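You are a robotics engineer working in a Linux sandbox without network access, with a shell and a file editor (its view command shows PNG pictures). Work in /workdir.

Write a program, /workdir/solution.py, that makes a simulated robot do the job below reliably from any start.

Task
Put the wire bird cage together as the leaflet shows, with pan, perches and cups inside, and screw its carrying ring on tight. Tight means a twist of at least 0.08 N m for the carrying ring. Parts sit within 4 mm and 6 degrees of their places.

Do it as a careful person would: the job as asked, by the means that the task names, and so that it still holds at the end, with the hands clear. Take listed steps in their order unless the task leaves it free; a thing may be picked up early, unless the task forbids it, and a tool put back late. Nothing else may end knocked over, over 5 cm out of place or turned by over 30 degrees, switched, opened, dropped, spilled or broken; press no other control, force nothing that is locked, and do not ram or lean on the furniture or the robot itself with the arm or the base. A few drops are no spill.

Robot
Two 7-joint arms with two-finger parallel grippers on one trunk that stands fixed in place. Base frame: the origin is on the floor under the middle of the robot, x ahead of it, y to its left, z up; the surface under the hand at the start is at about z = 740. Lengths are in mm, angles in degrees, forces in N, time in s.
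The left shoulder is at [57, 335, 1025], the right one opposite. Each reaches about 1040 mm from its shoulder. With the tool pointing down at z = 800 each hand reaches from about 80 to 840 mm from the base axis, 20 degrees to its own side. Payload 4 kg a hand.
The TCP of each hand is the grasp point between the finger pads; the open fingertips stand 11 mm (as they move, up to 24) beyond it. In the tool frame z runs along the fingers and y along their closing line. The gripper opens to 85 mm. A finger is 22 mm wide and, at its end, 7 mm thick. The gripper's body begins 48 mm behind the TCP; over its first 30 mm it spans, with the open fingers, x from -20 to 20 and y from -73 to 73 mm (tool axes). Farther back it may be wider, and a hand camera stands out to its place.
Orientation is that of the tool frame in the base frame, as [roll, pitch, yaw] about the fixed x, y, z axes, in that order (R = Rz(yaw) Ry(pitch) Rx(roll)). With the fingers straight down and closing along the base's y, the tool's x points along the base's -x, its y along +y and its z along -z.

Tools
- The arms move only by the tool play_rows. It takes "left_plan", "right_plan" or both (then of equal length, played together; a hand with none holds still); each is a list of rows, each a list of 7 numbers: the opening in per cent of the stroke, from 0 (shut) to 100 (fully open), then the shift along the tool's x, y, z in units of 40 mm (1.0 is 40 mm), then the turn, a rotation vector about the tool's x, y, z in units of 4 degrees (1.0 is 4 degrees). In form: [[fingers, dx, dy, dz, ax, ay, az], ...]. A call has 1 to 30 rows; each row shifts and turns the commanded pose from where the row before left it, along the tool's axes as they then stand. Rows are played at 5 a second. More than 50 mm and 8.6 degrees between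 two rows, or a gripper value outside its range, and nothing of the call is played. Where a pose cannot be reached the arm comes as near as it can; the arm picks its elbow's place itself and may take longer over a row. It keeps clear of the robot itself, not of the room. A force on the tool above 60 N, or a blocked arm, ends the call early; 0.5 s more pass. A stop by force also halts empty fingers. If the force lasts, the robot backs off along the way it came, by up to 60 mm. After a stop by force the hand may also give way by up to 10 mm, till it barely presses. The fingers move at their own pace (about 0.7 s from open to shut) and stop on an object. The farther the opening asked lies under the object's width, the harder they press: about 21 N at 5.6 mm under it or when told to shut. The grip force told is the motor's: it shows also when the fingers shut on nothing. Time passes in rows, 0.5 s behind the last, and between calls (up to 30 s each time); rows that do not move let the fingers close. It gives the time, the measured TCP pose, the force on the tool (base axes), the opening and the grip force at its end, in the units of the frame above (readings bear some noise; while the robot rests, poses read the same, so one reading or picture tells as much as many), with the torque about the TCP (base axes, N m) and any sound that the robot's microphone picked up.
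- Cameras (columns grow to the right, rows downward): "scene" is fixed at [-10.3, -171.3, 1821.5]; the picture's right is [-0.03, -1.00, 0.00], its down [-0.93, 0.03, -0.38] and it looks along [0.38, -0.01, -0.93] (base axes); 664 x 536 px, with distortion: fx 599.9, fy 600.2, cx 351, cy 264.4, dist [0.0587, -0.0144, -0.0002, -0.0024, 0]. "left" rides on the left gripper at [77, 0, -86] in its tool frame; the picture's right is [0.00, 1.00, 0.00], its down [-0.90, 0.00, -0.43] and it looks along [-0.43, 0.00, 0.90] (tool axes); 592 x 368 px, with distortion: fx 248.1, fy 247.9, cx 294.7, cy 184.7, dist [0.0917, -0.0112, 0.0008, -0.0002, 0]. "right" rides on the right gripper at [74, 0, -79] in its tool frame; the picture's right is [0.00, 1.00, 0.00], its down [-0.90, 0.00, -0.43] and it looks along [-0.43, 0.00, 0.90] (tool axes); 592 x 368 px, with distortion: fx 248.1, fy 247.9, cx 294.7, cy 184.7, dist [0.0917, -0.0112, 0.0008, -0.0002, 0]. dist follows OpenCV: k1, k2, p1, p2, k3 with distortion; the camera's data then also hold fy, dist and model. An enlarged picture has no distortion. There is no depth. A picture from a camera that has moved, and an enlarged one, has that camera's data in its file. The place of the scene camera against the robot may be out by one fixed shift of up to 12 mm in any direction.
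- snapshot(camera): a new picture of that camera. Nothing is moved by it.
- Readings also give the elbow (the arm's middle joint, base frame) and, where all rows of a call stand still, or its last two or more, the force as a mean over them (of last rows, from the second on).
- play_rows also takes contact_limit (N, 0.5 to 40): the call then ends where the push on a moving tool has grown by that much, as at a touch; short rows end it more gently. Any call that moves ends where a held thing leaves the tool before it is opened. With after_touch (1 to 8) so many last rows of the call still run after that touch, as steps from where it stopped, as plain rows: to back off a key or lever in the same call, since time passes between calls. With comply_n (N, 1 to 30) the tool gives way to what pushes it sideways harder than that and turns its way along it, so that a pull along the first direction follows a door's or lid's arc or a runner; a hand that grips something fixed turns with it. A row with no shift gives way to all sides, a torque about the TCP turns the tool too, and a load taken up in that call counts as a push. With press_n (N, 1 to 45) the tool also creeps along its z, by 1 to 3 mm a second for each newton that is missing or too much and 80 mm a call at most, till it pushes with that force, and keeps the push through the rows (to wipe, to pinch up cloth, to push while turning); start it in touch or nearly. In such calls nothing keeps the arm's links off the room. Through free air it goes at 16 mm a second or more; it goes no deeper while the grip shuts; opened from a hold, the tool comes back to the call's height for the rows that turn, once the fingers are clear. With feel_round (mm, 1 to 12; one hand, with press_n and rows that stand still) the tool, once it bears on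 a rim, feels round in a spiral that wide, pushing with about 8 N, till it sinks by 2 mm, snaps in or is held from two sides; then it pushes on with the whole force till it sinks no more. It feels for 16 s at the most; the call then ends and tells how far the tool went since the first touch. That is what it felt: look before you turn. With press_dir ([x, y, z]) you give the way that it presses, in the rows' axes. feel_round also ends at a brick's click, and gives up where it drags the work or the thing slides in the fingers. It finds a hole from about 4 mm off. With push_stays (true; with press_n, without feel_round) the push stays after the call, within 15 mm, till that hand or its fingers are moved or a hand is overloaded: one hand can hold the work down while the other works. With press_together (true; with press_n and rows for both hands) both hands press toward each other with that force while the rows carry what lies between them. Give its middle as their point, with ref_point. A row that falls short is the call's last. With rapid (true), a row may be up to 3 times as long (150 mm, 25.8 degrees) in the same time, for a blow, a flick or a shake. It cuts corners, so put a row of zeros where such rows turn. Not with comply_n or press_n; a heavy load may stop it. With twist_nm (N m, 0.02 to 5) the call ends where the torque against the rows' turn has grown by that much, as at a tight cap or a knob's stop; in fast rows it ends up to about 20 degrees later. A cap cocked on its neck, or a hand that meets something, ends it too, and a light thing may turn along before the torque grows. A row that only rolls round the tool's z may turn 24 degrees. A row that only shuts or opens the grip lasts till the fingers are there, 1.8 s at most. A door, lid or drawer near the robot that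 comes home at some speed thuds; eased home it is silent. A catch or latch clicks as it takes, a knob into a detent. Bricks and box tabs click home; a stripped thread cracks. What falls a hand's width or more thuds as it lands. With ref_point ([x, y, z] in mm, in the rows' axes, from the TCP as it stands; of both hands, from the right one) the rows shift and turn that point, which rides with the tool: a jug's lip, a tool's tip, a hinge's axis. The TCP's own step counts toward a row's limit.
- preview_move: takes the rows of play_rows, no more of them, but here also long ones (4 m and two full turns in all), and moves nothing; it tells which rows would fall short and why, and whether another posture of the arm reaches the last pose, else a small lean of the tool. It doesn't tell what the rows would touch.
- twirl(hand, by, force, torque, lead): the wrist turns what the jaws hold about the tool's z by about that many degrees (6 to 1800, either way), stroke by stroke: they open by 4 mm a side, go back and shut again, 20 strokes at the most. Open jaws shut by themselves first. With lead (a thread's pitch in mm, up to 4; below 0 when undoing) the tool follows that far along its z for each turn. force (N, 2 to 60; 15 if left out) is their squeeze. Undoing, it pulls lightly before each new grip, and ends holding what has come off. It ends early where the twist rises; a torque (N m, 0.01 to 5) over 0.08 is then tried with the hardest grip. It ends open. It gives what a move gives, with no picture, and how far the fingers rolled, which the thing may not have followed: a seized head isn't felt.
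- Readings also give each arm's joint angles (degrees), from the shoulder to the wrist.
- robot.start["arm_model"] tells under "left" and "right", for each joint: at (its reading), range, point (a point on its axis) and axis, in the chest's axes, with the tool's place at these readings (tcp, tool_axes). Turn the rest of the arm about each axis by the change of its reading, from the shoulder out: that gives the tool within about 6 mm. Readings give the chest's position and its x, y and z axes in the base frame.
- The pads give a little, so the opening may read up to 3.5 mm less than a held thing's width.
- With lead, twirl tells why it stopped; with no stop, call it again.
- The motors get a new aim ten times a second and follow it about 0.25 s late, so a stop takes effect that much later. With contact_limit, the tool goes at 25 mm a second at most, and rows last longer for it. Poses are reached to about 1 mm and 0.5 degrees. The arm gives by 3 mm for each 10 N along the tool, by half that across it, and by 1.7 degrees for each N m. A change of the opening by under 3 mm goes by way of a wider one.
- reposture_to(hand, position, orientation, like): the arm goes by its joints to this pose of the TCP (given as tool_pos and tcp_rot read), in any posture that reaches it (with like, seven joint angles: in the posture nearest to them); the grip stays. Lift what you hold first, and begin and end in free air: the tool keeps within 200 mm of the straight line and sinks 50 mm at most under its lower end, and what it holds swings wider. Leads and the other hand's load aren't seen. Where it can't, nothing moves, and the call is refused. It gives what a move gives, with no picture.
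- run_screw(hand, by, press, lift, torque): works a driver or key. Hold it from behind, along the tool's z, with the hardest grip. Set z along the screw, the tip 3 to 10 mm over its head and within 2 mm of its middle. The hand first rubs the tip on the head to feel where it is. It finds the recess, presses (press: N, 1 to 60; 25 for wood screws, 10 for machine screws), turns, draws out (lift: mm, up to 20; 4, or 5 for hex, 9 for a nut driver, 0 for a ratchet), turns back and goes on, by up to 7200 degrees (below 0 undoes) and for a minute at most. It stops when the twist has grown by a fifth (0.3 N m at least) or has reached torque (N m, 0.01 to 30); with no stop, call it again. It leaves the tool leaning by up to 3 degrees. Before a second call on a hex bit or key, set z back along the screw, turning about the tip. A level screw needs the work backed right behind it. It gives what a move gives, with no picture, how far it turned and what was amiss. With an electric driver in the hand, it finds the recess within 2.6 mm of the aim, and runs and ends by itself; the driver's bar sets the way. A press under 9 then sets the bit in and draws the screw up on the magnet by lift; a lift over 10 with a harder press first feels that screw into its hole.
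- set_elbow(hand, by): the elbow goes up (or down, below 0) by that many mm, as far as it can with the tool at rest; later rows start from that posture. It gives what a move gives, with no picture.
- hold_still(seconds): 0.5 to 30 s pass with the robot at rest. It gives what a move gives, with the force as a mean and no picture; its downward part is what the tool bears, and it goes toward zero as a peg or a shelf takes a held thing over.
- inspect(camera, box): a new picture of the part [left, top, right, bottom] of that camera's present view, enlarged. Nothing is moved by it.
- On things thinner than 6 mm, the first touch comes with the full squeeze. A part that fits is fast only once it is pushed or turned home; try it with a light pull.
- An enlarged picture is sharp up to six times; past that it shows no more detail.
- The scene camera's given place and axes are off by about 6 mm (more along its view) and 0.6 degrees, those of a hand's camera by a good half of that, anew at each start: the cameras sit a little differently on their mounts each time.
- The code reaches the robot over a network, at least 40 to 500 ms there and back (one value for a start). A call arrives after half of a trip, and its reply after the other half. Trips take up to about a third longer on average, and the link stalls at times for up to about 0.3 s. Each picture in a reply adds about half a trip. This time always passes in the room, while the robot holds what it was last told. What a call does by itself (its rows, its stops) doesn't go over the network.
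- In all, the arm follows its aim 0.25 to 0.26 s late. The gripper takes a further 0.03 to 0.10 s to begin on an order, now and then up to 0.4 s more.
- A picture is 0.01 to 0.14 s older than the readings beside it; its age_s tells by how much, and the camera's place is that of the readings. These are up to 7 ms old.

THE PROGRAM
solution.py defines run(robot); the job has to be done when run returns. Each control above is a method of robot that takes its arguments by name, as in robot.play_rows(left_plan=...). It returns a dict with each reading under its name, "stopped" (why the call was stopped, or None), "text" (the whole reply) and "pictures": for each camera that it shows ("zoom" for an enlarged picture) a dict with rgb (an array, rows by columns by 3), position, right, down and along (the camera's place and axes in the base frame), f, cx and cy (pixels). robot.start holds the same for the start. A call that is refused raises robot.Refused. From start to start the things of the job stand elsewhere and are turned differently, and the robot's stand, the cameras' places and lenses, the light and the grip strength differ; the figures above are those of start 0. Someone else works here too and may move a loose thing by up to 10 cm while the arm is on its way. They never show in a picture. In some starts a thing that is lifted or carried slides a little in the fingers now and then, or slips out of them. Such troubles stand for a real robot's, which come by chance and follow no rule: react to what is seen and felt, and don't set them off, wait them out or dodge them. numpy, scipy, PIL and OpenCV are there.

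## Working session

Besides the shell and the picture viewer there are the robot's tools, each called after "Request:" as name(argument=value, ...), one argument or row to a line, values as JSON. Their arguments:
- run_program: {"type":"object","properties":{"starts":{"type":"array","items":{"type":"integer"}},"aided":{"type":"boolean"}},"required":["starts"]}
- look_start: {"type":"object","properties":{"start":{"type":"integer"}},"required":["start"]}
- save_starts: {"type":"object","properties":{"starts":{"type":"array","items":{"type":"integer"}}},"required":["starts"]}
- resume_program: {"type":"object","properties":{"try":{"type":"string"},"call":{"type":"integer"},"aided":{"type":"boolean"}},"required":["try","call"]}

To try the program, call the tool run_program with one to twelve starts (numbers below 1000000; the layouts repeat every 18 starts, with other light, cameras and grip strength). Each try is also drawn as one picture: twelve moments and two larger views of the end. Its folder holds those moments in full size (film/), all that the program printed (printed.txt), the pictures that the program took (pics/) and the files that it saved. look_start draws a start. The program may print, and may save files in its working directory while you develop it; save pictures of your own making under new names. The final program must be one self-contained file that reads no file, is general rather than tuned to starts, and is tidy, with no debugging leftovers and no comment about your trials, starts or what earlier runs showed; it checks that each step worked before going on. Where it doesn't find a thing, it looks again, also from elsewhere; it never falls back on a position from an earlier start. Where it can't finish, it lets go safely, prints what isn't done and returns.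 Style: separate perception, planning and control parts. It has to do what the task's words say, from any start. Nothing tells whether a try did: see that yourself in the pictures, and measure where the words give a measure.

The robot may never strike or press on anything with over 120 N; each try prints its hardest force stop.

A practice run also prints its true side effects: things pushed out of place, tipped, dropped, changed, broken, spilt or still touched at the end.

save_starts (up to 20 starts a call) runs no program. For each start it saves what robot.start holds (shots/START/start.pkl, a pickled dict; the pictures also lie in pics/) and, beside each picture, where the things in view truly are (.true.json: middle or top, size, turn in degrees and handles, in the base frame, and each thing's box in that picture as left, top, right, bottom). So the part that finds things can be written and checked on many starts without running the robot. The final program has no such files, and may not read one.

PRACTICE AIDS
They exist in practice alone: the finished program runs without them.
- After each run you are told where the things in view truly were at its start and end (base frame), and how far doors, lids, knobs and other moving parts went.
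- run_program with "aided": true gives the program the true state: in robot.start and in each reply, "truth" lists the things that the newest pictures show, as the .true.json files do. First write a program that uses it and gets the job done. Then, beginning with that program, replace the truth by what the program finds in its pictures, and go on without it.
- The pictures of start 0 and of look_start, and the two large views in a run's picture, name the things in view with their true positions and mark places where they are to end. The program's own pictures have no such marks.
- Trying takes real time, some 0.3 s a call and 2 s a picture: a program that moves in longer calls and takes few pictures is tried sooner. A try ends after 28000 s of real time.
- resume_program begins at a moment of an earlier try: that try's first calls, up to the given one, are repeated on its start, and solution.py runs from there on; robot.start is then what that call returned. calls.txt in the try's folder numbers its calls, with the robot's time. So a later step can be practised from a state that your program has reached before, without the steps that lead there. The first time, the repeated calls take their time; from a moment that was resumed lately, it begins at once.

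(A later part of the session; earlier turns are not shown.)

```bash
cd /workdir; cat src/e_planning.py src/h_choosing.py
```

```text
# ----------------------------------------------------------------------------
# Planning: what an arm reaches, and free ways for a hand
# ----------------------------------------------------------------------------

DOWN = frame(np.diag([-1.0, 1.0, -1.0]))
LINK_RADIUS = 50.0
MARGIN, LIFT = 20, 45


class Reach:
    """An arm seen as shoulder, elbow and wrist."""

    def __init__(self, model, chest):
        points = carry(chest, model["point"])
        self.shoulder = points[1]
        self.upper, self.fore = np.linalg.norm(points[3] - points[1]), np.linalg.norm(points[5] - points[3])
        self.hand = np.linalg.norm(carry(chest, model["tcp"]) - points[5])
        tool = chest[:3, :3] @ np.array(model["tool_axes"]).T
        self.roll_sign = np.sign(tool[:, 2] @ chest[:3, :3] @ model["axis"][6])
        self.roll_zero = model["at"][6] + self.roll_sign * heading((points[5] - points[3]) @ tool)
        self.most_bend, self.most_roll = model["range"][5][1], model["range"][6][1]

    def joints(self, pose, raised=Z):
        """The elbow and the wrist, with the elbow swung toward `raised`."""
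        wrist = carry(pose, [0, 0, -self.hand])
        span = np.linalg.norm(wrist - self.shoulder)
        line = (wrist - self.shoulder) / span
        along = min((self.upper ** 2 - self.fore ** 2 + span ** 2) / (2 * span), self.upper)
        aside = unit(raised - line * (raised @ line)) * np.sqrt(self.upper ** 2 - along ** 2)
        return self.shoulder + along * line + aside, wrist

    def roll(self, pose, raised=Z):
        """The angle of the last joint."""
        elbow, wrist = self.joints(pose, raised)
        return wrapped(self.roll_zero - self.roll_sign * heading((wrist - elbow) @ pose[:3, :3]))

    def excess(self, pose):
        """How near a pose is to each of the arm's limits: 0 while it is easy and 1 at the limit."""
        elbow, wrist = self.joints(pose)
        span, full = np.linalg.norm(wrist - self.shoulder), self.upper + self.fore
        bend = angle_between(wrist - elbow, pose[:3, 2])
        return np.maximum([(span - 0.85 * full) / (0.125 * full), (0.48 * full - span) / (0.13 * full),
                           (bend - self.most_bend + 22) / 18, (35 - bend) / 23, (230 - wrist[0]) / 150], 0)

    def strain(self, pose):
        """0 for an easy pose, about 1 near a joint's limit and infinite beyond."""
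        excess = self.excess(pose)
        return np.inf if excess.max() > 1 else (excess ** 2).sum()

    def effort(self, pose):
        """The strain, and more with the last joint near its end, the upper arm upright or the wrist by the other arm."""
        elbow, wrist = self.joints(pose)
        forward = 90 - angle_between(elbow - self.shoulder, (wrist - self.shoulder) * (1, 1, 0))
        beside = np.linalg.norm((wrist - self.shoulder * (1, -1, 1) - 90 * X)[:2])
        excess = [(abs(self.roll(pose)) - 135) / 30, (12 - forward) / 40, (210 - beside) / 45]
        return self.strain(pose) + np.maximum(excess, 0).sum()


def between(start, end, shares, whole_turns=0):
    """Poses on the way: the tool's axis swings straight over while the tool rolls about it."""
    swing = unit(np.cross(start[:3, 2], end[:3, 2])) * angle_between(start[:3, 2], end[:3, 2])
    roll = heading(end[:3, 0] @ (turn(swing, 1) @ start)[:3, :3]) + 360 * whole_turns
    return [frame((turn(swing, share) @ start @ turn(Z, roll * share))[:3, :3],
                  start[:3, 3] + share * (end[:3, 3] - start[:3, 3])) for share in shares]


def stride(start, end, whole_turns=0, step=45.0, angle=8.0):
    """Poses a row apart from `start` to `end`, setting off and arriving gently."""
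    distance, turned = apart(start, between(start, end, [0.05], whole_turns)[0])
    rows = 20 * max(distance / step, turned / angle)
    for count in itertools.count(1):
        ramp = np.arange(1.0, count + 1)
        lengths = np.minimum(np.minimum(ramp, ramp[::-1]) ** 1.5 / 5, 1)
        if lengths.sum() >= rows:
            return between(start, end, np.cumsum(lengths) / lengths.sum(), whole_turns)


def limb(start, end):
    """An arm's link as an obstacle."""
    along = unit(end - start)
    across = unit(np.cross(along, Z + 0.01 * Y))
    return (frame(np.c_[across, np.cross(along, across), along], start),
            Shape(boxes=[centred(LINK_RADIUS, LINK_RADIUS, (0, np.linalg.norm(end - start)))]))


def clearance(points, obstacles, table, enough=60.0):
    """The least distance, up to `enough`, from points to the table and to (pose, shape) obstacles."""
    least = min(points[:, 2].min() - table, enough)
    for pose, shape in obstacles:
        local = carry(inverse(pose), points)
        near = np.all((local > shape.low - enough) & (local < shape.high + enough), axis=1)
        if near.any():
            least = min(least, shape.distance(local[near]))
    return least


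class Mover:
    """A hand with its load among obstacles. `skin` holds their outer points in the tool frame."""

    def __init__(self, reach, skin, obstacles, table):
        self.reach, self.skin, self.obstacles, self.table = reach, skin, obstacles, table

    def room(self, pose):
        forearm = np.linspace(*self.reach.joints(pose), 8)
        return min(clearance(carry(pose, self.skin), self.obstacles, self.table),
                   clearance(forearm, self.obstacles, self.table, 60 + LINK_RADIUS) - LINK_RADIUS)

    def turns(self, start, end, raised, roll):
        """The whole turns that may be added on the way so that the last joint, now at `roll`, stays within its range."""
        def final_roll(turns):
            poses = between(start, end, np.linspace(0, 1, 13), turns)
            rolls = np.unwrap([roll, *(self.reach.roll(pose, raised) for pose in poses)], period=360)
            return abs(rolls[-1]) + 0.1 * abs(rolls[-1] - rolls[0])
        best, second, _ = sorted((0, -1, 1), key=final_roll)
        return [best, second] if final_roll(second) < 250 else [best]

    def escape(self, pose):
        """The nearest pose with the full margin that a straight move reaches from `pose`."""
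        ways = sorted(itertools.product((0, -25, 25), (0, -25, 25), (0, 30, 80, 150)), key=np.linalg.norm)
        poses = (shift(*way) @ pose for way in ways)
        return next((end for end in poses if self.room(end) > MARGIN and self.passes(pose, end, 0)), pose)

    def stopovers(self, pose):
        """Free poses near `pose`, above it and nearer to the arm's easy reach."""
        pose = self.escape(pose)
        easy = self.reach.shoulder + (330, -np.sign(self.reach.shoulder[1]) * 100, 0)
        inward = unit((easy - pose[:3, 3]) * (1, 1, 0))
        poses = (shift(*(inward * back + Z * rise)) @ pose
                 for rise, back in itertools.product((0, 30, 70, 130, 200, 280), (0, 60, 140, 240)))
        most_roll = max(abs(self.reach.roll(pose)) + 5, 160)
        return [pose for pose in poses if np.isfinite(self.reach.strain(pose))
                and abs(self.reach.roll(pose)) < most_roll and self.room(pose) > MARGIN]

    def passes(self, start, end, turns):
        """Whether a leg stays in reach and keeps its margin, which may be less near a tight end."""
        poses, bounds = stride(start, end, turns, 30, 10), np.maximum(self.reach.excess(start) + 0.05, 1)
        if any((self.reach.excess(pose) > bounds).any() for pose in poses):
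            return False
        ends = [(pose[:3, 3], self.room(pose) - 1.5) for pose in (start, end)]
        return all(self.room(pose) > min(MARGIN, *(room + 0.1 * np.linalg.norm(pose[:3, 3] - at) for at, room in ends))
                   for pose in poses[::2] + poses[1::2])

    def way(self, start, goal, turns):
        """Legs (end pose, whole turns) of the quickest free way from `start` to `goal`, or None."""
        if self.passes(start, goal, turns):
            return [(goal, turns)]
        outward, inward = [start, *self.stopovers(start)], [*self.stopovers(goal), goal]
        poses = outward + inward
        places, late = np.array([pose[:3, 3] for pose in poses]), np.arange(len(poses)) >= len(outward)
        turning = len(stride(start, frame(goal[:3, :3], start[:3, 3]), turns))
        lengths = np.linalg.norm(places[:, None] - places, axis=-1) / 45
        costs = 3 + 0.3 * lengths + np.maximum(lengths, turning * (late[:, None] != late))
        costs[late[:, None] & ~late] = 0
        free = {}
        while len(free) < 400:
            previous = dijkstra(costs, indices=0, return_predecessors=True)[1]
            if previous[-1] < 0:
                break
            path = [len(poses) - 1]
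            while path[0]:
                path.insert(0, previous[path[0]])
            legs = [(a, b, turns * int(late[a] != late[b])) for a, b in zip(path, path[1:])]
            for a, b, leg_turns in legs:
                if (a, b) not in free:
                    free[a, b] = self.passes(poses[a], poses[b], leg_turns)
                costs[a, b] *= free[a, b]
            if all(free[a, b] for a, b, _ in legs):
                return [(poses[b], leg_turns) for _, b, leg_turns in legs]
        return None


def gaze(mount, target, bearing, elevation, distance):
    """The tool pose whose camera looks at `target` from that direction, with the fingers above its line of sight."""
    outward = shift(*target) @ turn(Z, bearing) @ turn(Y, -elevation) @ shift(distance)
    return outward @ frame(np.c_[-Y, Z, -X]) @ inverse(mount)


# ----------------------------------------------------------------------------
# Planning: how each kind of part is held and set in
# ----------------------------------------------------------------------------

ROOF_SEAT = shift(z=POST_TOP - 8)

# The middle of a hook and of a holder, its width, and how far the fingertips go past that middle.
FITTING_PINCH = {LONG_WALL: ((HOOK_X, HOOK_Y, PERCH_Z - 3), 16, 6.5), RINGED_WALL: ((HOLDER_X, HOLDER_Y, HOLDER_Z), 36, 12)}


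@dataclass(eq=False)
class Grip:
    """A way of holding a part."""
    pose: np.ndarray        # of the tool, in the part's frame
    width: float            # of the part between the fingers
    opening: float          # of the fingers on their way to and from the part
    price: float = 0.0
    aside: float = 0.0      # how far the hand steps aside so as not to see the part edge-on
    aloft: bool = False     # whether the part can leave it only for the other hand


@dataclass(eq=False)
class Recipe:
    """Poses are in the part's frame, seats in the base's."""
    shape: Shape
    places: list = ()       # for each place in the cage, the seats that fill it
    stances: list = ()      # turns that leave the part looking the same
    grips: list = ()        # those that set it in
    entry: float = 0.0      # height over the seat at which the cage begins to guide the part
    spots: list = ()        # the points that have to be lined up
    slack: tuple = ()       # how the part may sit askew in the fingers
    play: float = 1.0       # how closely it has to be lined up
    watched: bool = False   # whether the other hand's camera has to guide it
    holds: list = ()        # the grips that take it from where none of the others can
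    peek: float = 0.0       # how far the hand draws back over the cage to see the part's end against the pan
    release: float = 20.0   # how far the fingers open inside the cage
    proud: float = 2.5      # how high over its seat it may seem to stop and yet be in


def spins(count):
    return [turn(Z, 360 * k / count) for k in range(count)]


def pinch(point, width, depth, *turns):
    """The tool pose whose fingertips reach `depth` past a point: from above, unless it is turned."""
    return np.linalg.multi_dot([shift(*point), *turns, DOWN, shift(z=depth - fingertip(width))])


def wall_seat(quarter):
    return turn(Z, 90 * quarter) @ shift(0, -WALL_AT[1 - quarter % 2], FLOOR_Z)


def base_recipe():
    """The base is held only to be dragged, by the top of a post."""
    holds = [Grip(pinch((*np.multiply(WALL_AT, sides), POST_TOP), POST_WIDTH, 25, spin), POST_WIDTH, 44)
             for sides in itertools.product((-1, 1), repeat=2) for spin in spins(4)]
    return Recipe(BASE, holds=holds)


def wall_recipe(shape, quarters):
    """A wall is held by its top. One hand may take it for the other by a corner, by three bars or by a fitting."""
    half, span, top = shape.high[0] - WIRE, 2 * (BAR_PITCH + BAR), WALL_HEIGHT - 6
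    grips = [Grip(pinch((0, 0, top), 2.8, 15.3, flip, turn(Y, tilt)), 2.8, 28, tilt / 100, 55)
             for flip in spins(2) for tilt in (0, 15, 30, 45)]
    holds = [Grip(pinch(carry(flip, (half - 4, 0, top)), 2.8, 15.3, flip, turn(Y, tilt)), 2.8, 28, 0, 55, True)
             for flip in spins(2) for tilt in (45, 60)]
    holds += [Grip(pinch((0, 0, 80), span, 6.5, turn(X, side), turn(Z, yaw)), span, span + 5, 1, aloft=True)
              for side in (-90, 90) for yaw in (-90, 90)]
    if shape is not DOOR_WALL:
        (x, y, z), width, depth = FITTING_PINCH[shape]
        holds += [Grip(pinch((side * x, y, z), width, depth, turn(X, -90), turn(Z, yaw), turn(Y, tilt)), width, width + 10,
                       1 + abs(tilt) / 100, aloft=True) for side in (-1, 1) for yaw in (-90, 90) for tilt in (-30, 0, 30)]
    return Recipe(shape, [[wall_seat(quarter)] for quarter in quarters], [SAME], grips, POST_TOP - FLOOR_Z,
                  [(-half, 0, 0), (half, 0, 0)], (2.5, 2, 2.5, 1.5, 2, 0.7), 0.75, True, holds)


def cup_recipe(ringed_seat):
    """A cup is held by its band; one that lies or stands far off is first set down with a slanted grip."""
    places = [[ringed_seat @ shift(x, HOLDER_Y, HOLDER_Z + 1 - CUP_STEP) @ turn(Z, yaw) for yaw in (90, -90)]
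              for x in (-HOLDER_X, HOLDER_X)]
    band, width = (0, 0, (CUP_STEP + CUP_HEIGHT) / 2), 2 * CUP_RADIUS
    holds = [Grip(pinch(band, width, 6, turn(Y, tilt)), width, 56, abs(tilt) / 100) for tilt in (-45, -30, 0, 30, 45, 60)]
    return Recipe(CUP, places, spins(24), [Grip(pinch(band, width, 4), width, 56)], CUP_STEP, [(0, 0, 0)],
                  (2, 0.7, 2, 1, 3, 0), 0.9, holds=holds, release=6, proud=5)


def pan_recipe():
    grips = [Grip(pinch((0, PAN_HALF[1] - 0.5, PAN_HEIGHT), 2.5, 13, flip) @ shift(-20), 2.5, 28) for flip in spins(2)]
    return Recipe(PAN, [[shift(z=FLOOR_Z) @ spin for spin in spins(2)]], spins(2), grips, 6,
                  [(-75, -45, PAN_HEIGHT), (75, -45, PAN_HEIGHT)], (2, 2, 2, 2.5, 2, 1), 0.9, True, release=6)


def perch_recipe():
    places = [[shift(x, 0, FLOOR_Z + PERCH_Z) @ spin @ LYING for spin in spins(2)] for x in (-HOOK_X, HOOK_X)]
    grips = [Grip(pinch((0, 0, 0), 10, depth, inverse(LYING), turn(Z, 90)), 10, 28, price)
             for depth, price in ((12.4, 0), (4, 2))]
    stances = [turn(Z, roll) @ turn(Y, flip) for roll in (0, -8, 8, -20, 20, -35, 35) for flip in (0, 180)]
    return Recipe(PERCH, places, stances, grips, POST_TOP - FLOOR_Z - PERCH_Z + 5,
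                  [(0, 0, -67), (0, 0, 67)], (2, 0.7, 2, 0.1, 2.5, 0.7), 0.9, peek=28, proud=6.5)


def roof_recipe():
    grips = [Grip(pinch((0, 0, HUB_TOP), 2 * HUB_RADIUS, 17, spin), 2 * HUB_RADIUS, 50) for spin in spins(12)]
    return Recipe(ROOF, [[ROOF_SEAT @ spin for spin in spins(2)]], spins(2), grips, 8,
                  [(-105, -75, 0), (105, 75, 0), (-105, 75, 0), (105, -75, 0)], (2, 0.7, 2, 1, 2, 2), 0.7, True)


def ring_recipe():
    """The ring is held by its loop; one that lies is first taken by its nut or slantwise."""
    centre, wire, nut = (0, 0, LOOP_Z), 4.4, 2 * NUT_RADIUS
    holds = [Grip(pinch((0, 0, 0.5), nut, 5, spin, turn(Y, 90), flip), nut, 44, 1, aloft=True)
             for spin in spins(4)[:2] for flip in spins(2)]
    holds += [Grip(pinch(centre, wire, 7, turn(Y, tilt)), wire, 36, abs(tilt) / 100) for tilt in (-45, -30, 0, 30, 45, 55)]
    return Recipe(RING, [[ROOF_SEAT @ shift(z=HUB_TOP) @ spin for spin in spins(24)]], spins(2),
                  [Grip(pinch(centre, wire, 14.5), wire, 36)], STUD_TOP - HUB_TOP, [(0, 0, 0)],
                  (2, 1.5, 2, 0.7, 3, 0.5), 0.7, holds=holds)

# ----------------------------------------------------------------------------
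# Planning: which hand takes which part, and where to
# ----------------------------------------------------------------------------

STANDOFF, POISE = 60.0, 28.0


@dataclass
class Plan:
    """An arm takes a part, in a stance and with a grip, to a seat in the cage or else to a stage on the way."""
    cost: float
    recipe: Recipe
    part: Thing
    arm: Arm = None
    stance: np.ndarray = None
    grip: Grip = None
    seat: np.ndarray = None
    stage: np.ndarray = None


def cost_of(plan):
    return plan.cost


def hover(recipe, seat):
    """The height over a seat at which a part is clear of the cage."""
    return max(POST_TOP - carry(seat, recipe.shape.corners)[:, 2].min(), recipe.entry) + 22


def standoff(arm, grip, pose):
    """Where a hand takes its last look at a part before it goes in to `pose`."""
    return min((pose @ shift(0, side * grip.aside, -STANDOFF) for side in (-1, 1)), key=arm.reach.strain)


class Planner:
    """Weighs the ways of taking parts by how easy they are on the arms and how much room they leave."""

    def __init__(self, cell):
        self.cell, self.shunned = cell, Counter()

    def shun(self, plan, price):
        """Makes a way that has failed less attractive."""
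        self.shunned[plan.part, plan.arm, plan.grip] += price

    def free_places(self, recipe):
        taken = [thing.seat for thing in self.cell.things if thing.seat is not None]
        return [place for place in recipe.places if all(apart(seat, place[0])[0] > 10 for seat in taken)]

    def grip_effort(self, arm, grip, part, pose, more=()):
        """The effort of getting the fingers round a part at `pose`. `more` are the obstacles of an arm that holds it."""
        cell, tool = self.cell, pose @ grip.pose
        outside, lifted = standoff(arm, grip, tool), shift(z=LIFT + part.shape.radius / 3) @ tool
        effort = max(arm.reach.effort(tool), arm.reach.strain(outside), arm.reach.strain(lifted))
        if not np.isfinite(effort):
            return np.inf
        floor = min(lowest(part.shape, pose), cell.table + BOARD_TOP)
        mover = Mover(arm.reach, hand_shape(round(grip.opening)).skin, [*cell.obstacles(part), *more], floor)
        room, beyond = min(mover.room(tool @ shift(z=-back)) for back in (0, POISE)), mover.room(outside)
        crowding = 3 * np.exp(-room / 4) + 2 * np.exp(-beyond / 12) if min(room, beyond) > -0.5 else np.inf
        lopsided = 0 if more else 4 * abs(tool[2, 1])
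        return grip.price + effort + crowding + lopsided + self.shunned[part, arm, grip]

    def seat_effort(self, arm, recipe, seat, grip):
        pose = self.cell.base.pose @ seat @ grip.pose
        return max(arm.reach.effort(shift(z=height) @ pose) for height in (0, hover(recipe, seat)))

    def ends(self):
        """The ends that the door wall and the ringed wall may take: either, unless the cups are hard to reach at one."""
        def effort(quarter):
            cups = cup_recipe(wall_seat(quarter))
            return max(min(self.seat_effort(arm, cups, seat, cups.grips[0]) for arm in self.cell.arms for seat in place)
                       for place in cups.places)

        near, far = sorted((1, 3), key=effort)
        return [(1, 3), (1, 3)] if effort(far) < 0.4 else [(far,), (near,)]

    def seatings(self, recipe, part, pose, arms, more=()):
        """For each free place, the easiest plan that sets in a part which is at `pose`."""
        places, base = self.free_places(recipe), self.cell.base.pose
        best = [Plan(np.inf, recipe, part) for _ in places]
        for arm, grip in itertools.product(arms, recipe.grips):
            ends = [(self.seat_effort(arm, recipe, seat, grip), k, seat, arm.reach.roll(base @ seat @ grip.pose))
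                    for k, place in enumerate(places) for seat in place]
            ends = [end for end in ends if np.isfinite(end[0])]
            for stance in recipe.stances if ends else ():
                tool = pose @ stance @ grip.pose
                start = self.grip_effort(arm, grip, part, pose @ stance, more) if lean(tool) > 125 else np.inf
                for effort, k, seat, last_roll in ends:
                    cost = start + effort + abs(arm.reach.roll(tool) - last_roll) / 500
                    if cost < best[k].cost:
                        best[k] = Plan(cost, recipe, part, arm, stance, grip, seat)
        return best

    def stages(self, aloft):
        """Poses from which a part can be taken anew: about upright in the air, or where there is a flat, free spot."""
        cell = self.cell
        if aloft:
            spots = [(x, y, cell.table + z) for x in (380, 480) for y in (-200, 0, 200) for z in (120, 240)]
        else:
            spots = [*carry(cell.one(PAN).first, [(-50, 0, 0), (0, 0, 0), (50, 0, 0)]),
                     *carry(cell.rack.pose, [(93, y, BOARD_TOP) for y in (-80, 20, 110)])]
        return [level(*spot, yaw) @ turn(X, tipped) for spot in spots for yaw in range(0, 360, 30)
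                for tipped in ((0, 30) if aloft else (0,))]

    def refuge(self, part, arm):
        """A free place at which an arm can put down a part that it was handed: for a wall, a slot of the rack."""
        cell = self.cell
        slots = [cell.rack.pose @ levelled(place) @ spin for place in RACK_PLACES[:4] for spin in spins(2)]
        others = [(pose, shape) for pose, shape in cell.obstacles(part) if shape is not RACK]
        return min(slots if part.shape.fittings else self.stages(aloft=False),
                   key=lambda pose: min(arm.reach.effort(pose @ inverse(arm.grip)), 5)
                   + 9 * (clearance(carry(pose, part.shape.skin), others, -np.inf) < 10))

    def stagings(self, recipe, part, pose, arms, holds, more=()):
        """Plans that bring a part from `pose` to a stage from which it can go on, the easier ones first."""
        cell, options = self.cell, []
        for arm, grip in itertools.product(arms, holds):
            efforts = [self.grip_effort(arm, grip, part, pose @ stance, more) for stance in recipe.stances]
            for stage in self.stages(grip.aloft) if np.isfinite(min(efforts)) else ():
                effort = max(arm.reach.effort(stage @ grip.pose @ shift(z=-back)) for back in (0, STANDOFF))
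                cost = min(efforts) + effort + apart(pose, stage)[0] / 2000 + lean(stage) / 150
                options.append(Plan(cost, recipe, part, arm, recipe.stances[np.argmin(efforts)], grip, stage=stage))
        for plan in sorted((plan for plan in options if np.isfinite(plan.cost)), key=cost_of):
            arm, stage, tool = plan.arm, plan.stage, plan.stage @ plan.grip.pose
            hand = Mover(arm.reach, hand_shape(round(plan.grip.opening)).skin, cell.obstacles(part), cell.table)
            load = clearance(carry(stage, part.shape.skin), cell.obstacles(part), -np.inf)
            room = min(hand.room(tool), hand.room(tool @ shift(z=-STANDOFF)))
            if plan.grip.aloft and min(room, load) > 30:
                later = self.takeover(recipe, part, stage, arm, tool)
            elif not plan.grip.aloft and room > 6 and load > -3:
                later = min(self.seatings(recipe, part, stage, cell.arms), key=cost_of)
            else:
                continue
            plan.cost += later.cost + 3 * np.exp(-room / 12)
            if np.isfinite(plan.cost):
                yield plan

    def takeover(self, recipe, part, pose, giver, tool):
        """The easiest plan for the other hand to take a part that the giver holds at `pose` from the pose `tool`."""
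        arms, more = [giver.other], giver.obstacles(tool)[:3]
        plan = min(self.seatings(recipe, part, pose, arms, more), key=cost_of)
        holds = [grip for grip in recipe.holds if not grip.aloft]
        return plan if np.isfinite(plan.cost) else next(self.stagings(recipe, part, pose, arms, holds, more), plan)

    def haul(self):
        """A plan that drags the base back if it has been moved to where a wall is hard to set in, or else None."""
        cell, base, walls, recipe = self.cell, self.cell.base, wall_recipe(LONG_WALL, range(4)), base_recipe()
        way = (base.first - base.pose)[:3, 3] * (1, 1, 0)
        if np.linalg.norm(way) < 25 or all(
                any(self.seat_effort(arm, walls, seat, grip) < 0.6 for arm in cell.arms for grip in walls.grips)
                for seat, in self.free_places(walls)):
            return None
        stage = shift(*way) @ base.pose

        def cost(arm, grip):
            trailing = angle_between((base.pose @ grip.pose - base.pose)[:3, 3] * (1, 1, 0), way) / 90
            return self.grip_effort(arm, grip, base, base.pose) + arm.reach.effort(stage @ grip.pose) + trailing

        plan = min((Plan(cost(arm, grip), recipe, base, arm, SAME, grip, stage=stage)
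                    for arm in cell.arms for grip in recipe.holds), key=cost_of)
        return plan if np.isfinite(plan.cost) else None

    def choose(self, tasks):
        """The easiest plan for one of a step's (recipe, part) pairs that leaves the other part an easy one."""
        plans = {(i, k): plan for i, (recipe, part) in enumerate(tasks)
                 for k, plan in enumerate(self.seatings(recipe, part, part.pose, self.cell.arms))}

        def total(key):
            rest = (min(plan.cost, 20) for (i, k), plan in plans.items() if i != key[0] and k != key[1])
            return 1.1 * plans[key].cost + min(rest, default=0)

        plan = plans[min(plans, key=total)]
        if not np.isfinite(plan.cost):
            recipe, part = tasks[0]
            stagings = self.stagings(recipe, part, part.pose, self.cell.arms, recipe.holds)
            plan = min(itertools.islice(stagings, 10), key=cost_of, default=plan)
        if not np.isfinite(plan.cost):
            raise Lost(plan.part, "lies where no hand can take it to its place")
        return plan
```

```bash
cd /workdir; cat src/f_control.py src/g_cell.py
```

```text
# ----------------------------------------------------------------------------
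# Control: moving an arm, and looking through its camera
# ----------------------------------------------------------------------------

STIFF = 30.0    # rows that would give way only at this force run straighter than plain ones
PLAIN_POSTURE = [-20, 20, 0, 75, 0, 85, 0]


class Trouble(Exception):
    """A step did not go as planned."""


class NoWay(Trouble):
    """A hand cannot get to where it is wanted."""


class Lost(Trouble):
    """A thing is not where it was thought to be."""

    def __init__(self, thing, how="is not where it was"):
        super().__init__(f"the {thing.name} {how}")
        thing.leave()


@dataclass(eq=False)
class Thing:
    """`pose` is None while the thing is carried or lost; `seat` is its frame in the base's once it is fitted.

    `first` and `last` are the earliest and the latest pose known.
    """
    name: str
    shape: Shape
    pose: np.ndarray = None
    seat: np.ndarray = None
    first: np.ndarray = None
    last: np.ndarray = None

    def leave(self):
        """Keeps the pose only as the last one known."""
        if self.pose is not None:
            self.last, self.pose = self.pose, None


def camera_frame(picture):
    return frame(np.c_[picture["right"], picture["down"], picture["along"]], picture["position"])


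class Arm:
    """One arm with its gripper and camera. `load` is the held thing and `grip` its pose in the tool frame."""

    def __init__(self, robot, side):
        start = robot.start
        self.robot, self.side, self.other = robot, side, None
        self.reach = Reach(start["arm_model"][side], frame(np.array(start["chest axes"]).T, start["chest position"]))
        self.read(start)
        self.lens = start["pictures"][side]
        stated = inverse(self.pose) @ camera_frame(self.lens)
        self.mount = frame(Rotation.from_matrix(stated[:3, :3]).as_matrix(), stated[:3, 3])
        self.aim, self.opening, self.clear_opening = self.pose, FULL_GAP, 0.0
        self.load, self.grip, self.load_width = None, SAME, 0.0

    @property
    def held(self):
        """The pose of the load."""
        return self.pose @ self.grip

    def read(self, reply):
        def reading(name):
            return np.array(reply[f"{self.side}_{name}"], float)
        axes = Rotation.from_euler("xyz", reading("tcp_rot"), degrees=True).as_matrix()
        self.pose, self.elbow = frame(axes, reading("tool_pos")), reading("elbow")
        self.force, self.moment, self.gap = reading("wrist_force"), reading("moment"), float(reading("finger_gap"))
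        self.joints = reading("joint angles")

    def call(self, control, **arguments):
        try:
            reply = getattr(self.robot, control)(**arguments)
        except self.robot.Refused as refusal:
            raise Trouble(f"{control} was refused: {refusal}") from refusal
        for arm in (self, self.other):
            if f"{arm.side}_tool_pos" in reply:
                arm.read(reply)
        return reply

    def rows(self, poses):
        steps = (to_twist(inverse(a) @ b) / [40, 40, 40, 4, 4, 4] for a, b in zip([self.aim, *poses], poses))
        return [[100 * self.opening / FULL_GAP, *map(float, step)] for step in steps]

    def play(self, poses, opening=None, **options):
        """Moves through poses, one a row. Returns why the arm stopped early, or None."""
        self.opening = self.opening if opening is None else float(np.clip(opening, 0, FULL_GAP))
        rows, stopped = self.rows(poses), None
        while rows and not stopped:
            stopped = self.call("play_rows", **{f"{self.side}_plan": rows[:30]}, **options)["stopped"]
            rows = rows[30:]
        distance, angle = apart(self.pose, poses[-1])
        self.aim = self.pose if stopped or distance > 4 or angle > 1.5 else poses[-1]
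        for arm in (self, self.other):
            arm.mind_load(stopped or "")
        return stopped

    def mind_load(self, stopped):
        if self.load and (self.gap < 0.4 * self.load_width or f"{self.side} hand): the held thing left" in stopped):
            part, self.load = self.load, None
            part.pose = self.held
            raise Lost(part, "has slipped out of the fingers")

    def grasp(self, part, width):
        """Shuts the fingers on a part of that width."""
        self.fingers(0)
        if abs(self.gap - width) > np.clip(0.15 * width, 1.5, 3.6):
            raise Lost(part, "is not between the fingers")
        self.load, self.grip, self.load_width = part, inverse(self.pose) @ part.pose, self.gap
        part.leave()

    def release(self, opening):
        self.load = None
        self.fingers(opening)

    def path(self, legs):
        """Poses a row apart along legs of (end pose, whole turns)."""
        poses = [self.aim]
        for end, turns in legs:
            if turns or max(apart(poses[-1], end)) > 0.05:
                poses += stride(poses[-1], end, turns)
        return poses[1:] or poses

    def can_follow(self, path):
        """Whether the joints allow a path from the arm's present posture."""
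        rows = self.rows(path[::-1][::1 + len(path) // 30][::-1])
        return "short" not in self.call("preview_move", **{f"{self.side}_plan": rows})["text"]

    def follow(self, path, opening=None):
        """Moves along a path through free air, and raises the elbow where it has sunk on the way."""
        stopped = self.play(path, opening)
        distance, angle = apart(self.pose, path[-1])
        if stopped or distance > 12 or angle > 5:
            raise Trouble(f"the {self.side} hand ended {distance:.0f} mm and {angle:.0f} degrees short: {stopped}")
        sag = self.reach.joints(self.pose)[0][2] - self.elbow[2]
        if sag > 32:
            self.call("set_elbow", hand=self.side, by=float(sag - 14))

    @property
    def wound(self):
        """Whether the shoulder or the wrist has flipped over, which leaves its joints little range."""
        return abs(self.joints[2]) > 100 or self.joints[5] < 0

    def unwind(self, pose):
        """Goes by the joints to a pose in the arm's plain posture."""
        angles = Rotation.from_matrix(pose[:3, :3]).as_euler("xyz", degrees=True)
        self.call("reposture_to", hand=self.side, position=pose[:3, 3].tolist(), orientation=angles.tolist(),
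                  like=PLAIN_POSTURE)
        self.aim = self.pose
        self.mind_load("")

    def nudge(self, goal, points, tolerance):
        """Brings points of the tool frame over their places at `goal`, as near as the arm's finest steps allow."""
        unhindered = np.linalg.norm(self.force)
        for attempt in range(8):
            errors = carry(goal, points) - carry(self.pose, points)
            turned = apart(self.pose, goal)[1] > 0.8 or abs(errors - errors.mean(0))[:, :2].max() > 0.45
            aside = np.linalg.norm(errors[:, :2], axis=1).max()
            if not turned and aside < tolerance + 0.05 * attempt and abs(errors[:, 2].mean()) < 1:
                break
            self.aim = self.pose
            self.play(stride(self.pose, goal if turned else shift(*errors.mean(0)) @ self.pose), comply_n=STIFF)
            if np.linalg.norm(self.force) > unhindered + 6:
                raise Trouble(f"the {self.side} hand has met something")

    def slide(self, way, opening=None):
        """Moves straight by `way` at a moderate pace."""
        stopped = self.play(stride(self.aim, shift(*way) @ self.aim, step=25), opening, comply_n=STIFF)
        if stopped:
            raise Trouble(f"the {self.side} hand was stopped: {stopped}")

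    def feel(self, way, force):
        """Moves straight by `way` until the push has grown by `force`. Returns whether it touched."""
        shares = np.linspace(0, 1, 2 + int(np.linalg.norm(way) / 6))[1:]
        poses = between(self.aim, shift(*way) @ self.aim, shares)
        return self.play(poses, comply_n=STIFF, contact_limit=force) is not None

    def press(self, force, poses, **options):
        """Pushes straight down with `force` while going through poses."""
        downward = [float(part) for part in -self.pose[2, :3]]
        stopped = self.play(poses, press_n=force, press_dir=downward, **options)
        self.aim = self.pose
        return stopped

    def fingers(self, opening):
        self.play([self.aim], opening)

    def weigh(self):
        """The downward pull on the tool."""
        self.call("hold_still", seconds=4)
        return -self.force[2]

    def window(self, points, margin):
        """The box of the camera's picture that holds the points, enlarged six times at most."""
        local = carry(inverse(self.pose @ self.mount), points)
        flat = np.clip(local[:, :2] / np.maximum(local[:, 2:], 20), -1.5, 1.5)
        squared, (k1, k2) = (flat ** 2).sum(1, keepdims=True), self.lens["dist"][:2]
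        pixels = flat * (1 + k1 * squared + k2 * squared ** 2) * self.lens["f"] + (self.lens["cx"], self.lens["cy"])
        border = margin * self.lens["f"] / max(local[:, 2].mean(), 20)
        size = np.array(self.lens["rgb"].shape[1::-1])
        low, high = np.clip(pixels.min(0) - border, 0, size), np.clip(pixels.max(0) + border, 0, size)
        half = size / 2 * np.clip(((high - low) / size).max(), 1 / 6, 1)
        middle = np.clip((low + high) / 2, half, size - half)
        return [int(round(edge)) for edge in (*(middle - half), *(middle + half))]

    def look(self, points=None, margin=10):
        """An enlarged view of the points, or the camera's whole view."""
        window = [0, 0, *self.lens["rgb"].shape[1::-1]] if points is None else self.window(points, margin)
        picture = self.call("inspect", camera=self.side, box=window)["pictures"]["zoom"]
        hands = [(arm.pose, hand_shape(round(arm.gap))) for arm in (self, self.other)]
        return View(picture, self.pose @ self.mount, hands)

    def calibrate(self):
        """Finds how the camera sits on the hand from its view of the open fingers."""
        view = self.look(carry(self.pose, PADS.corners), 5)
        view.screens = []
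        play = leeway((2, 2, 2, 0.35, 0.35, 0.35), self.mount)
        for offset in sorted(itertools.product((0, -5, 5), (1, -3, 5), (2, -4, 7, 12)), key=np.linalg.norm):
            fit = locate([view], PADS, self.pose @ shift(*offset), play)
            if fit.quality > 0.85:
                self.mount = inverse(fit.pose) @ view.pose
                return True
        return False

    def skin(self, opening=None):
        """The outer points of the hand and its load, in the tool frame."""
        hand = hand_shape(round(self.gap if opening is None else opening)).skin
        return hand if self.load is None else np.vstack([hand, carry(self.grip, self.load.shape.skin)])

    def obstacles(self, pose=None):
        """The hand and its links, and then its load, as the other arm has to avoid them."""
        pose = self.pose if pose is None else pose
        elbow, wrist = self.reach.joints(pose, self.elbow - self.reach.shoulder)
        held = [] if self.load is None else [(pose @ self.grip, self.load.shape)]
        return [(pose, hand_shape(round(self.gap))), limb(elbow, wrist), limb(self.reach.shoulder, elbow), *held]

    def room_from_other(self, pose, opening=None):
        return Mover(self.reach, self.skin(opening), self.other.obstacles(), -np.inf).room(pose)


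# ----------------------------------------------------------------------------
# Control: both arms among the things on the table
# ----------------------------------------------------------------------------

KIT = [("leaflet", LEAFLET), ("base", BASE), ("rack", RACK), ("door wall", DOOR_WALL), ("ringed wall", RINGED_WALL),
       *[("long wall", LONG_WALL)] * 2, *[("perch", PERCH)] * 2, ("roof", ROOF), ("pan", PAN), *[("cup", CUP)] * 2,
       ("carrying ring", RING)]
SURE_FIT, GOOD_FIT, FAIR_FIT = 0.8, 0.6, 0.5     # the least of them will do where there is little leeway


class Cell:
    """The arms and what is known of the things around them."""

    def __init__(self, robot):
        self.arms = left, right = Arm(robot, "left"), Arm(robot, "right")
        left.other, right.other = right, left
        self.table = 740.0
        self.things = [Thing(name, shape) for name, shape in KIT]
        self.base, self.rack = self.one(BASE), self.one(RACK)

    def all(self, *shapes):
        return [thing for thing in self.things if thing.shape in shapes]

    def one(self, shape):
        return self.all(shape)[0]

    def obstacles(self, but=None):
        return [(thing.pose, thing.shape) for thing in self.things if thing is not but and thing.pose is not None]

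    def set_base(self, pose):
        self.base.pose = pose
        for thing in self.things:
            if thing.seat is not None:
                thing.pose = pose @ thing.seat

    def mover(self, arm, more=(), but=None, opening=None):
        return Mover(arm.reach, arm.skin(opening), self.obstacles(but) + list(more), self.table)

    def attempt(self, arm, goals, opening=None):
        """Takes a hand to the first of the goals to which there is a free way. Returns whether there was one."""
        mover = self.mover(arm, arm.other.obstacles(), opening=opening)
        for goal in (goal for goal in goals if arm.room_from_other(goal, opening) > 5):
            for turns in mover.turns(arm.pose, goal, arm.elbow - arm.reach.shoulder, arm.joints[6]):
                legs = mover.way(arm.pose, goal, turns)
                if legs is not None and arm.can_follow(arm.path(legs)):
                    arm.follow(arm.path(legs), opening)
                    return True
        return False

    def travel(self, arm, *goals, opening=None):
        """Takes a hand to one of the goals. Where need be, the other hand makes room or the arm is unwound first."""
        idle = [] if arm.other.load else [arm.other]
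        if idle and arm.room_from_other(goals[0], opening) < MARGIN:
            self.park(idle.pop())
        if arm.wound and not arm.load:
            self.park(arm)
        hindrances = [*idle, arm]
        while not self.attempt(arm, goals, opening):
            if not hindrances:
                raise NoWay(f"there is no free way for the {arm.side} hand")
            self.park(hindrances.pop(0))

    def park(self, arm):
        """Moves a hand up and out to its own side, and leaves its arm in the plain posture."""
        side, height = np.sign(arm.reach.shoulder[1]), self.table + 400
        spots = [level(ahead, side * out, height, 180) @ DOWN for ahead, out in ((480, 500), (420, 600), (520, 400))]
        parked = max(apart(arm.pose, spots[0])) < 10 or self.attempt(arm, spots)
        raised = parked or self.attempt(arm, [shift(z=max(height - 50 - arm.pose[2, 3], 0)) @ arm.pose])
        if not raised and arm.pose[2, 3] < height - 110:
            raise NoWay(f"the {arm.side} hand cannot make room")
        if arm.wound or not parked:
            arm.unwind(spots[0])

    def back_off(self, arm):
        """Lifts a hand straight out of whatever it is in or near."""
        mover = self.mover(arm, () if arm.load else arm.other.obstacles(), arm.load)
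        least = LIFT if arm.pose[2, 3] < self.table + 200 else 0
        heights = [height for height in range(least, 200, 20) if arm.reach.excess(shift(z=height) @ arm.pose).max() < 1]
        height = max(heights, key=lambda height: min(mover.room(shift(z=height) @ arm.pose), MARGIN), default=least)
        if height:
            arm.aim = arm.pose
            arm.slide(Z * height)

    def face(self, arm, target, distances, elevations, liking=lambda outward: 0, other_at=(), spots=()):
        """Takes a hand to where its camera sees `target` and the `spots`.

        `liking` prices the direction from the target to the camera; `other_at` are poses that the other hand has to stay free to take.
        """
        options = []
        for distance, elevation, bearing in itertools.product(distances, elevations, range(0, 360, 12)):
            pose = gaze(arm.mount, target, bearing, elevation, distance)
            cost = (arm.reach.effort(pose) + liking(-(pose @ arm.mount)[:3, 2])
                    + 0.0005 * apart(arm.pose, pose)[0] + 0.003 * abs(arm.reach.roll(pose) - arm.joints[6])
                    + 0.02 * abs(elevation - elevations[0]) + 0.003 * abs(distance - distances[0]))
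            if np.isfinite(cost):
                options.append((cost, pose))
        mover = self.mover(arm, [solid for pose in other_at for solid in arm.other.obstacles(pose)], opening=FULL_GAP)
        screens, points = arm.other.obstacles()[:3] if other_at else [], np.array([target, *spots])

        def serves(pose):
            eye = (pose @ arm.mount)[:3, 3]
            hidden = (shape.hides(carry(inverse(at), points), carry(inverse(at), eye)).any() for at, shape in screens)
            return mover.room(pose) > 35 and not any(hidden)

        poses = []
        for _, pose in sorted(options, key=lambda option: option[0]):
            if len(poses) < 5 and all(np.linalg.norm((pose - other)[:3, 3]) > 100 for other in poses) and serves(pose):
                poses.append(pose)
        if not poses:
            raise NoWay(f"the {arm.side} hand has no place to look from")
        self.travel(arm, *poses, opening=FULL_GAP)

    def refine(self, arm, thing):
        """Takes a close look at a thing, which the other hand may be holding, and corrects its pose."""
        view = arm.look(carry(thing.pose, thing.shape.corners), 14)
        if thing is arm.other.load:
            stance = inverse(arm.other.held) @ thing.pose
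            self.find_load(arm.other, [view], leeway((3, 3, 3, 2, 2, 2)))
            thing.pose = arm.other.held @ stance
            return
        play, others = roughly(thing.shape, thing.pose), self.obstacles(thing)
        fit = count_bars([view], thing.shape, locate([view], thing.shape, thing.pose, play, others), play, others)
        if fit.quality < GOOD_FIT:
            raise Lost(thing)
        thing.pose = fit.pose

    def sees_base(self, views, more=()):
        """Corrects the base's pose if the views show it near where it was. Returns whether they do."""
        for spread, enough in (((1.5, 1, 0.2, 0.6), FAIR_FIT), ((5, 1.5, 0.3, 2.5), GOOD_FIT)):
            fit = locate(views, BASE, self.base.pose, resting(self.base.pose, *spread),
                         [*self.obstacles(self.base), *more])
            if fit.quality >= enough:
                self.set_base(fit.pose)
                return True
        return False

    def find_base(self, views, more=()):
        if not self.sees_base(views, more):
            raise Lost(self.base)

    def find_load(self, arm, views, play):
        """Corrects how a part lies in the hand from views that show it. It may have slid between the pads."""
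        shape, others = arm.load.shape, self.obstacles(arm.load)
        fit = locate(views, shape, arm.held, play, others)
        if fit.quality < SURE_FIT:
            points = sum(map(len, fit.traces))
            grips = (shift(z=15 + out) @ turn(Y, angle) @ shift(z=-15) @ arm.grip for out in (0, 6) for angle in (0, -12, 12))
            slid = max((locate(views, shape, arm.pose @ grip, leeway((3, 0.7, 3, 1, 5, 1), inverse(grip)), others)
                        for grip in grips), key=lambda other: other.merit(0.9 * points))
            fit = slid if slid.merit(0.9 * points) > fit.quality + 0.08 else fit
        fit = count_bars(views, shape, fit, play, others)
        if fit.quality < GOOD_FIT:
            raise Trouble(f"the {arm.load.name} in the {arm.side} hand cannot be made out")
        arm.grip = inverse(arm.pose) @ fit.pose


# ----------------------------------------------------------------------------
# Control: looking for things
# ----------------------------------------------------------------------------

TABLE_AREA, BACKGROUND = ((200, -800), (850, 500)), ((620, -500), (1000, 400))
STATIONS = [("left", 420, 280, 0), ("left", 570, 240, 33), ("right", 420, -140, 0), ("right", 550, -140, 33),
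            ("right", 550, -560, 33), ("right", 420, -560, 0)]


class Scout:
    """Finds things with the cameras on the hands."""

    def __init__(self, cell):
        self.cell, self.surveyed = cell, False

    def heights(self):
        """Things rest on the table, on a board or on the base."""
        return self.cell.table - 3, self.cell.table + FLOOR_Z

    def known(self, thing):
        """What else is in the pictures; the cage's parts go with the base."""
        return [(other.pose, other.shape) for other in self.cell.things if other is not thing and other.pose is not None
                and not (thing is self.cell.base and other.seat is not None)]

    def sweep(self):
        """Views of the whole table from above."""
        views = []
        for side, ahead, across, pitch in STATIONS:
            arm = next(arm for arm in self.cell.arms if arm.side == side)
            if arm.load is None:
                station = shift(ahead, across, self.cell.table + 350) @ turn(Y, -pitch) @ turn(Z, 180) @ DOWN
                self.cell.travel(arm, station, opening=FULL_GAP)
                views.append(arm.look())
        return views

    def study(self, groups, distance, facing=None):
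        """For each group of points, close views from two sides, both askew to the direction `facing` if it is given."""
        middle, views = np.vstack(groups).mean(0), [[] for _ in groups]
        arms = sorted((arm for arm in self.cell.arms if arm.load is None),
                      key=lambda arm: np.linalg.norm(middle - arm.reach.shoulder))

        def liking(outward):
            askew = 0 if facing is None else (abs(wrapped(heading(outward) - facing, 180)) / 40 - 1) ** 2
            return askew + sum(max(32 - angle_between(outward, view.eye - middle), 0) / 8 for view in views[0])

        for arm in np.repeat(arms, 2):
            if len(views[0]) < 2:
                with contextlib.suppress(NoWay):
                    self.cell.face(arm, middle, (distance, distance + 60, distance + 140), (58, 50, 66), liking)
                    for seen, points in zip(views, groups):
                        seen.append(arm.look(points, 25))
        if not views[0]:
            raise NoWay("no hand has a place to look from")
        return views

    def accept(self, thing, fit):
        if fit.quality >= GOOD_FIT:
            thing.pose = fit.pose
            if thing is self.cell.base:
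                turned = thing.last is not None and fit.pose[:3, 0] @ thing.last[:3, 0] < 0
                self.cell.set_base(fit.pose @ turn(Z, 180 * turned))
        return thing.pose is not None

    def examine(self, thing, guess):
        """Looks closely whether a thing is near a guess."""
        shape, known = thing.shape, self.known(thing)
        facing = heading(guess[:3, 1]) if shape.fittings and lean(guess) < 45 else None
        views = self.study([carry(guess, shape.corners)], 240 + shape.radius, facing)[0]
        middle = carry(guess, shape.middle)[:2]
        guesses = spot(views, shape, (middle - 25, middle + 25), self.heights(), known, 4)
        return self.accept(thing, recognise(views, shape, [guess, *guesses], known))

    def search(self, thing, views, area, tries):
        """Examines the likeliest places in the views, one after the other."""
        ruled_out = []
        for _ in range(tries):
            guess = spot(views, thing.shape, area, self.heights(), self.known(thing) + ruled_out)[0]
            if self.examine(thing, guess):
                return True
            ruled_out.append((guess, thing.shape))
        return False

    def find(self, thing):
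        """Looks for a thing where it last was, then round about and then all over the table."""
        for arm in self.cell.arms:
            if arm.load:
                self.cell.park(arm)
        if thing.last is not None:
            middle = np.array([*carry(thing.last, thing.shape.middle)[:2], self.cell.table])
            around = middle + 170 * np.array([X, Y, -X, -Y])
            views = self.study([around], 400)[0]
            fit = recognise(views, thing.shape, [thing.last], self.known(thing))
            if fit.quality >= GOOD_FIT and self.examine(thing, fit.pose):
                return
            if self.search(thing, views, (around.min(0)[:2], around.max(0)[:2]), 2):
                return
        if not self.search(thing, self.sweep(), TABLE_AREA, 4):
            raise Trouble(f"the {thing.name} cannot be found")

    def take_stock(self):
        """Looks which of the walls and perches are in their places in the rack."""
        cell = self.cell
        for part, place in zip(cell.all(DOOR_WALL, RINGED_WALL, LONG_WALL, PERCH), RACK_PLACES):
            part.pose = cell.rack.pose @ place
        for neighbours in (cell.all(DOOR_WALL, RINGED_WALL, PERCH), cell.all(LONG_WALL)):
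            groups = [carry(part.pose, part.shape.corners) for part in neighbours]
            for part, views in zip(neighbours, self.study(groups, 400, heading(cell.rack.pose[:3, 1]))):
                part.leave()
                self.accept(part, recognise(views, part.shape, [part.last], self.known(part)))

    def survey(self):
        """Finds the things on the table, the large ones first. What is missed here is looked for when it is needed."""
        cell, views = self.cell, self.sweep()
        for thing in cell.things:
            thing.pose = None
        for thing in cell.all(LEAFLET, BASE, RACK, ROOF, PAN):
            known, area = self.known(thing), BACKGROUND if thing.shape is LEAFLET else TABLE_AREA
            guess = spot(views, thing.shape, area, self.heights(), known)[0]
            fit = recognise(views, thing.shape, [guess], known)
            if thing.shape is LEAFLET:
                thing.pose = guess
            elif not self.accept(thing, fit) and not self.search(thing, views, area, 2):
                self.find(thing)
            if thing is cell.base:
                cell.table = thing.pose[2, 3]
            if thing is cell.rack:
                self.take_stock()
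        for thing in cell.things:
            if thing.pose is None and thing.shape is not PERCH:
                self.search(thing, views, TABLE_AREA, 3)
            thing.first = thing.pose
        self.surveyed = True
```

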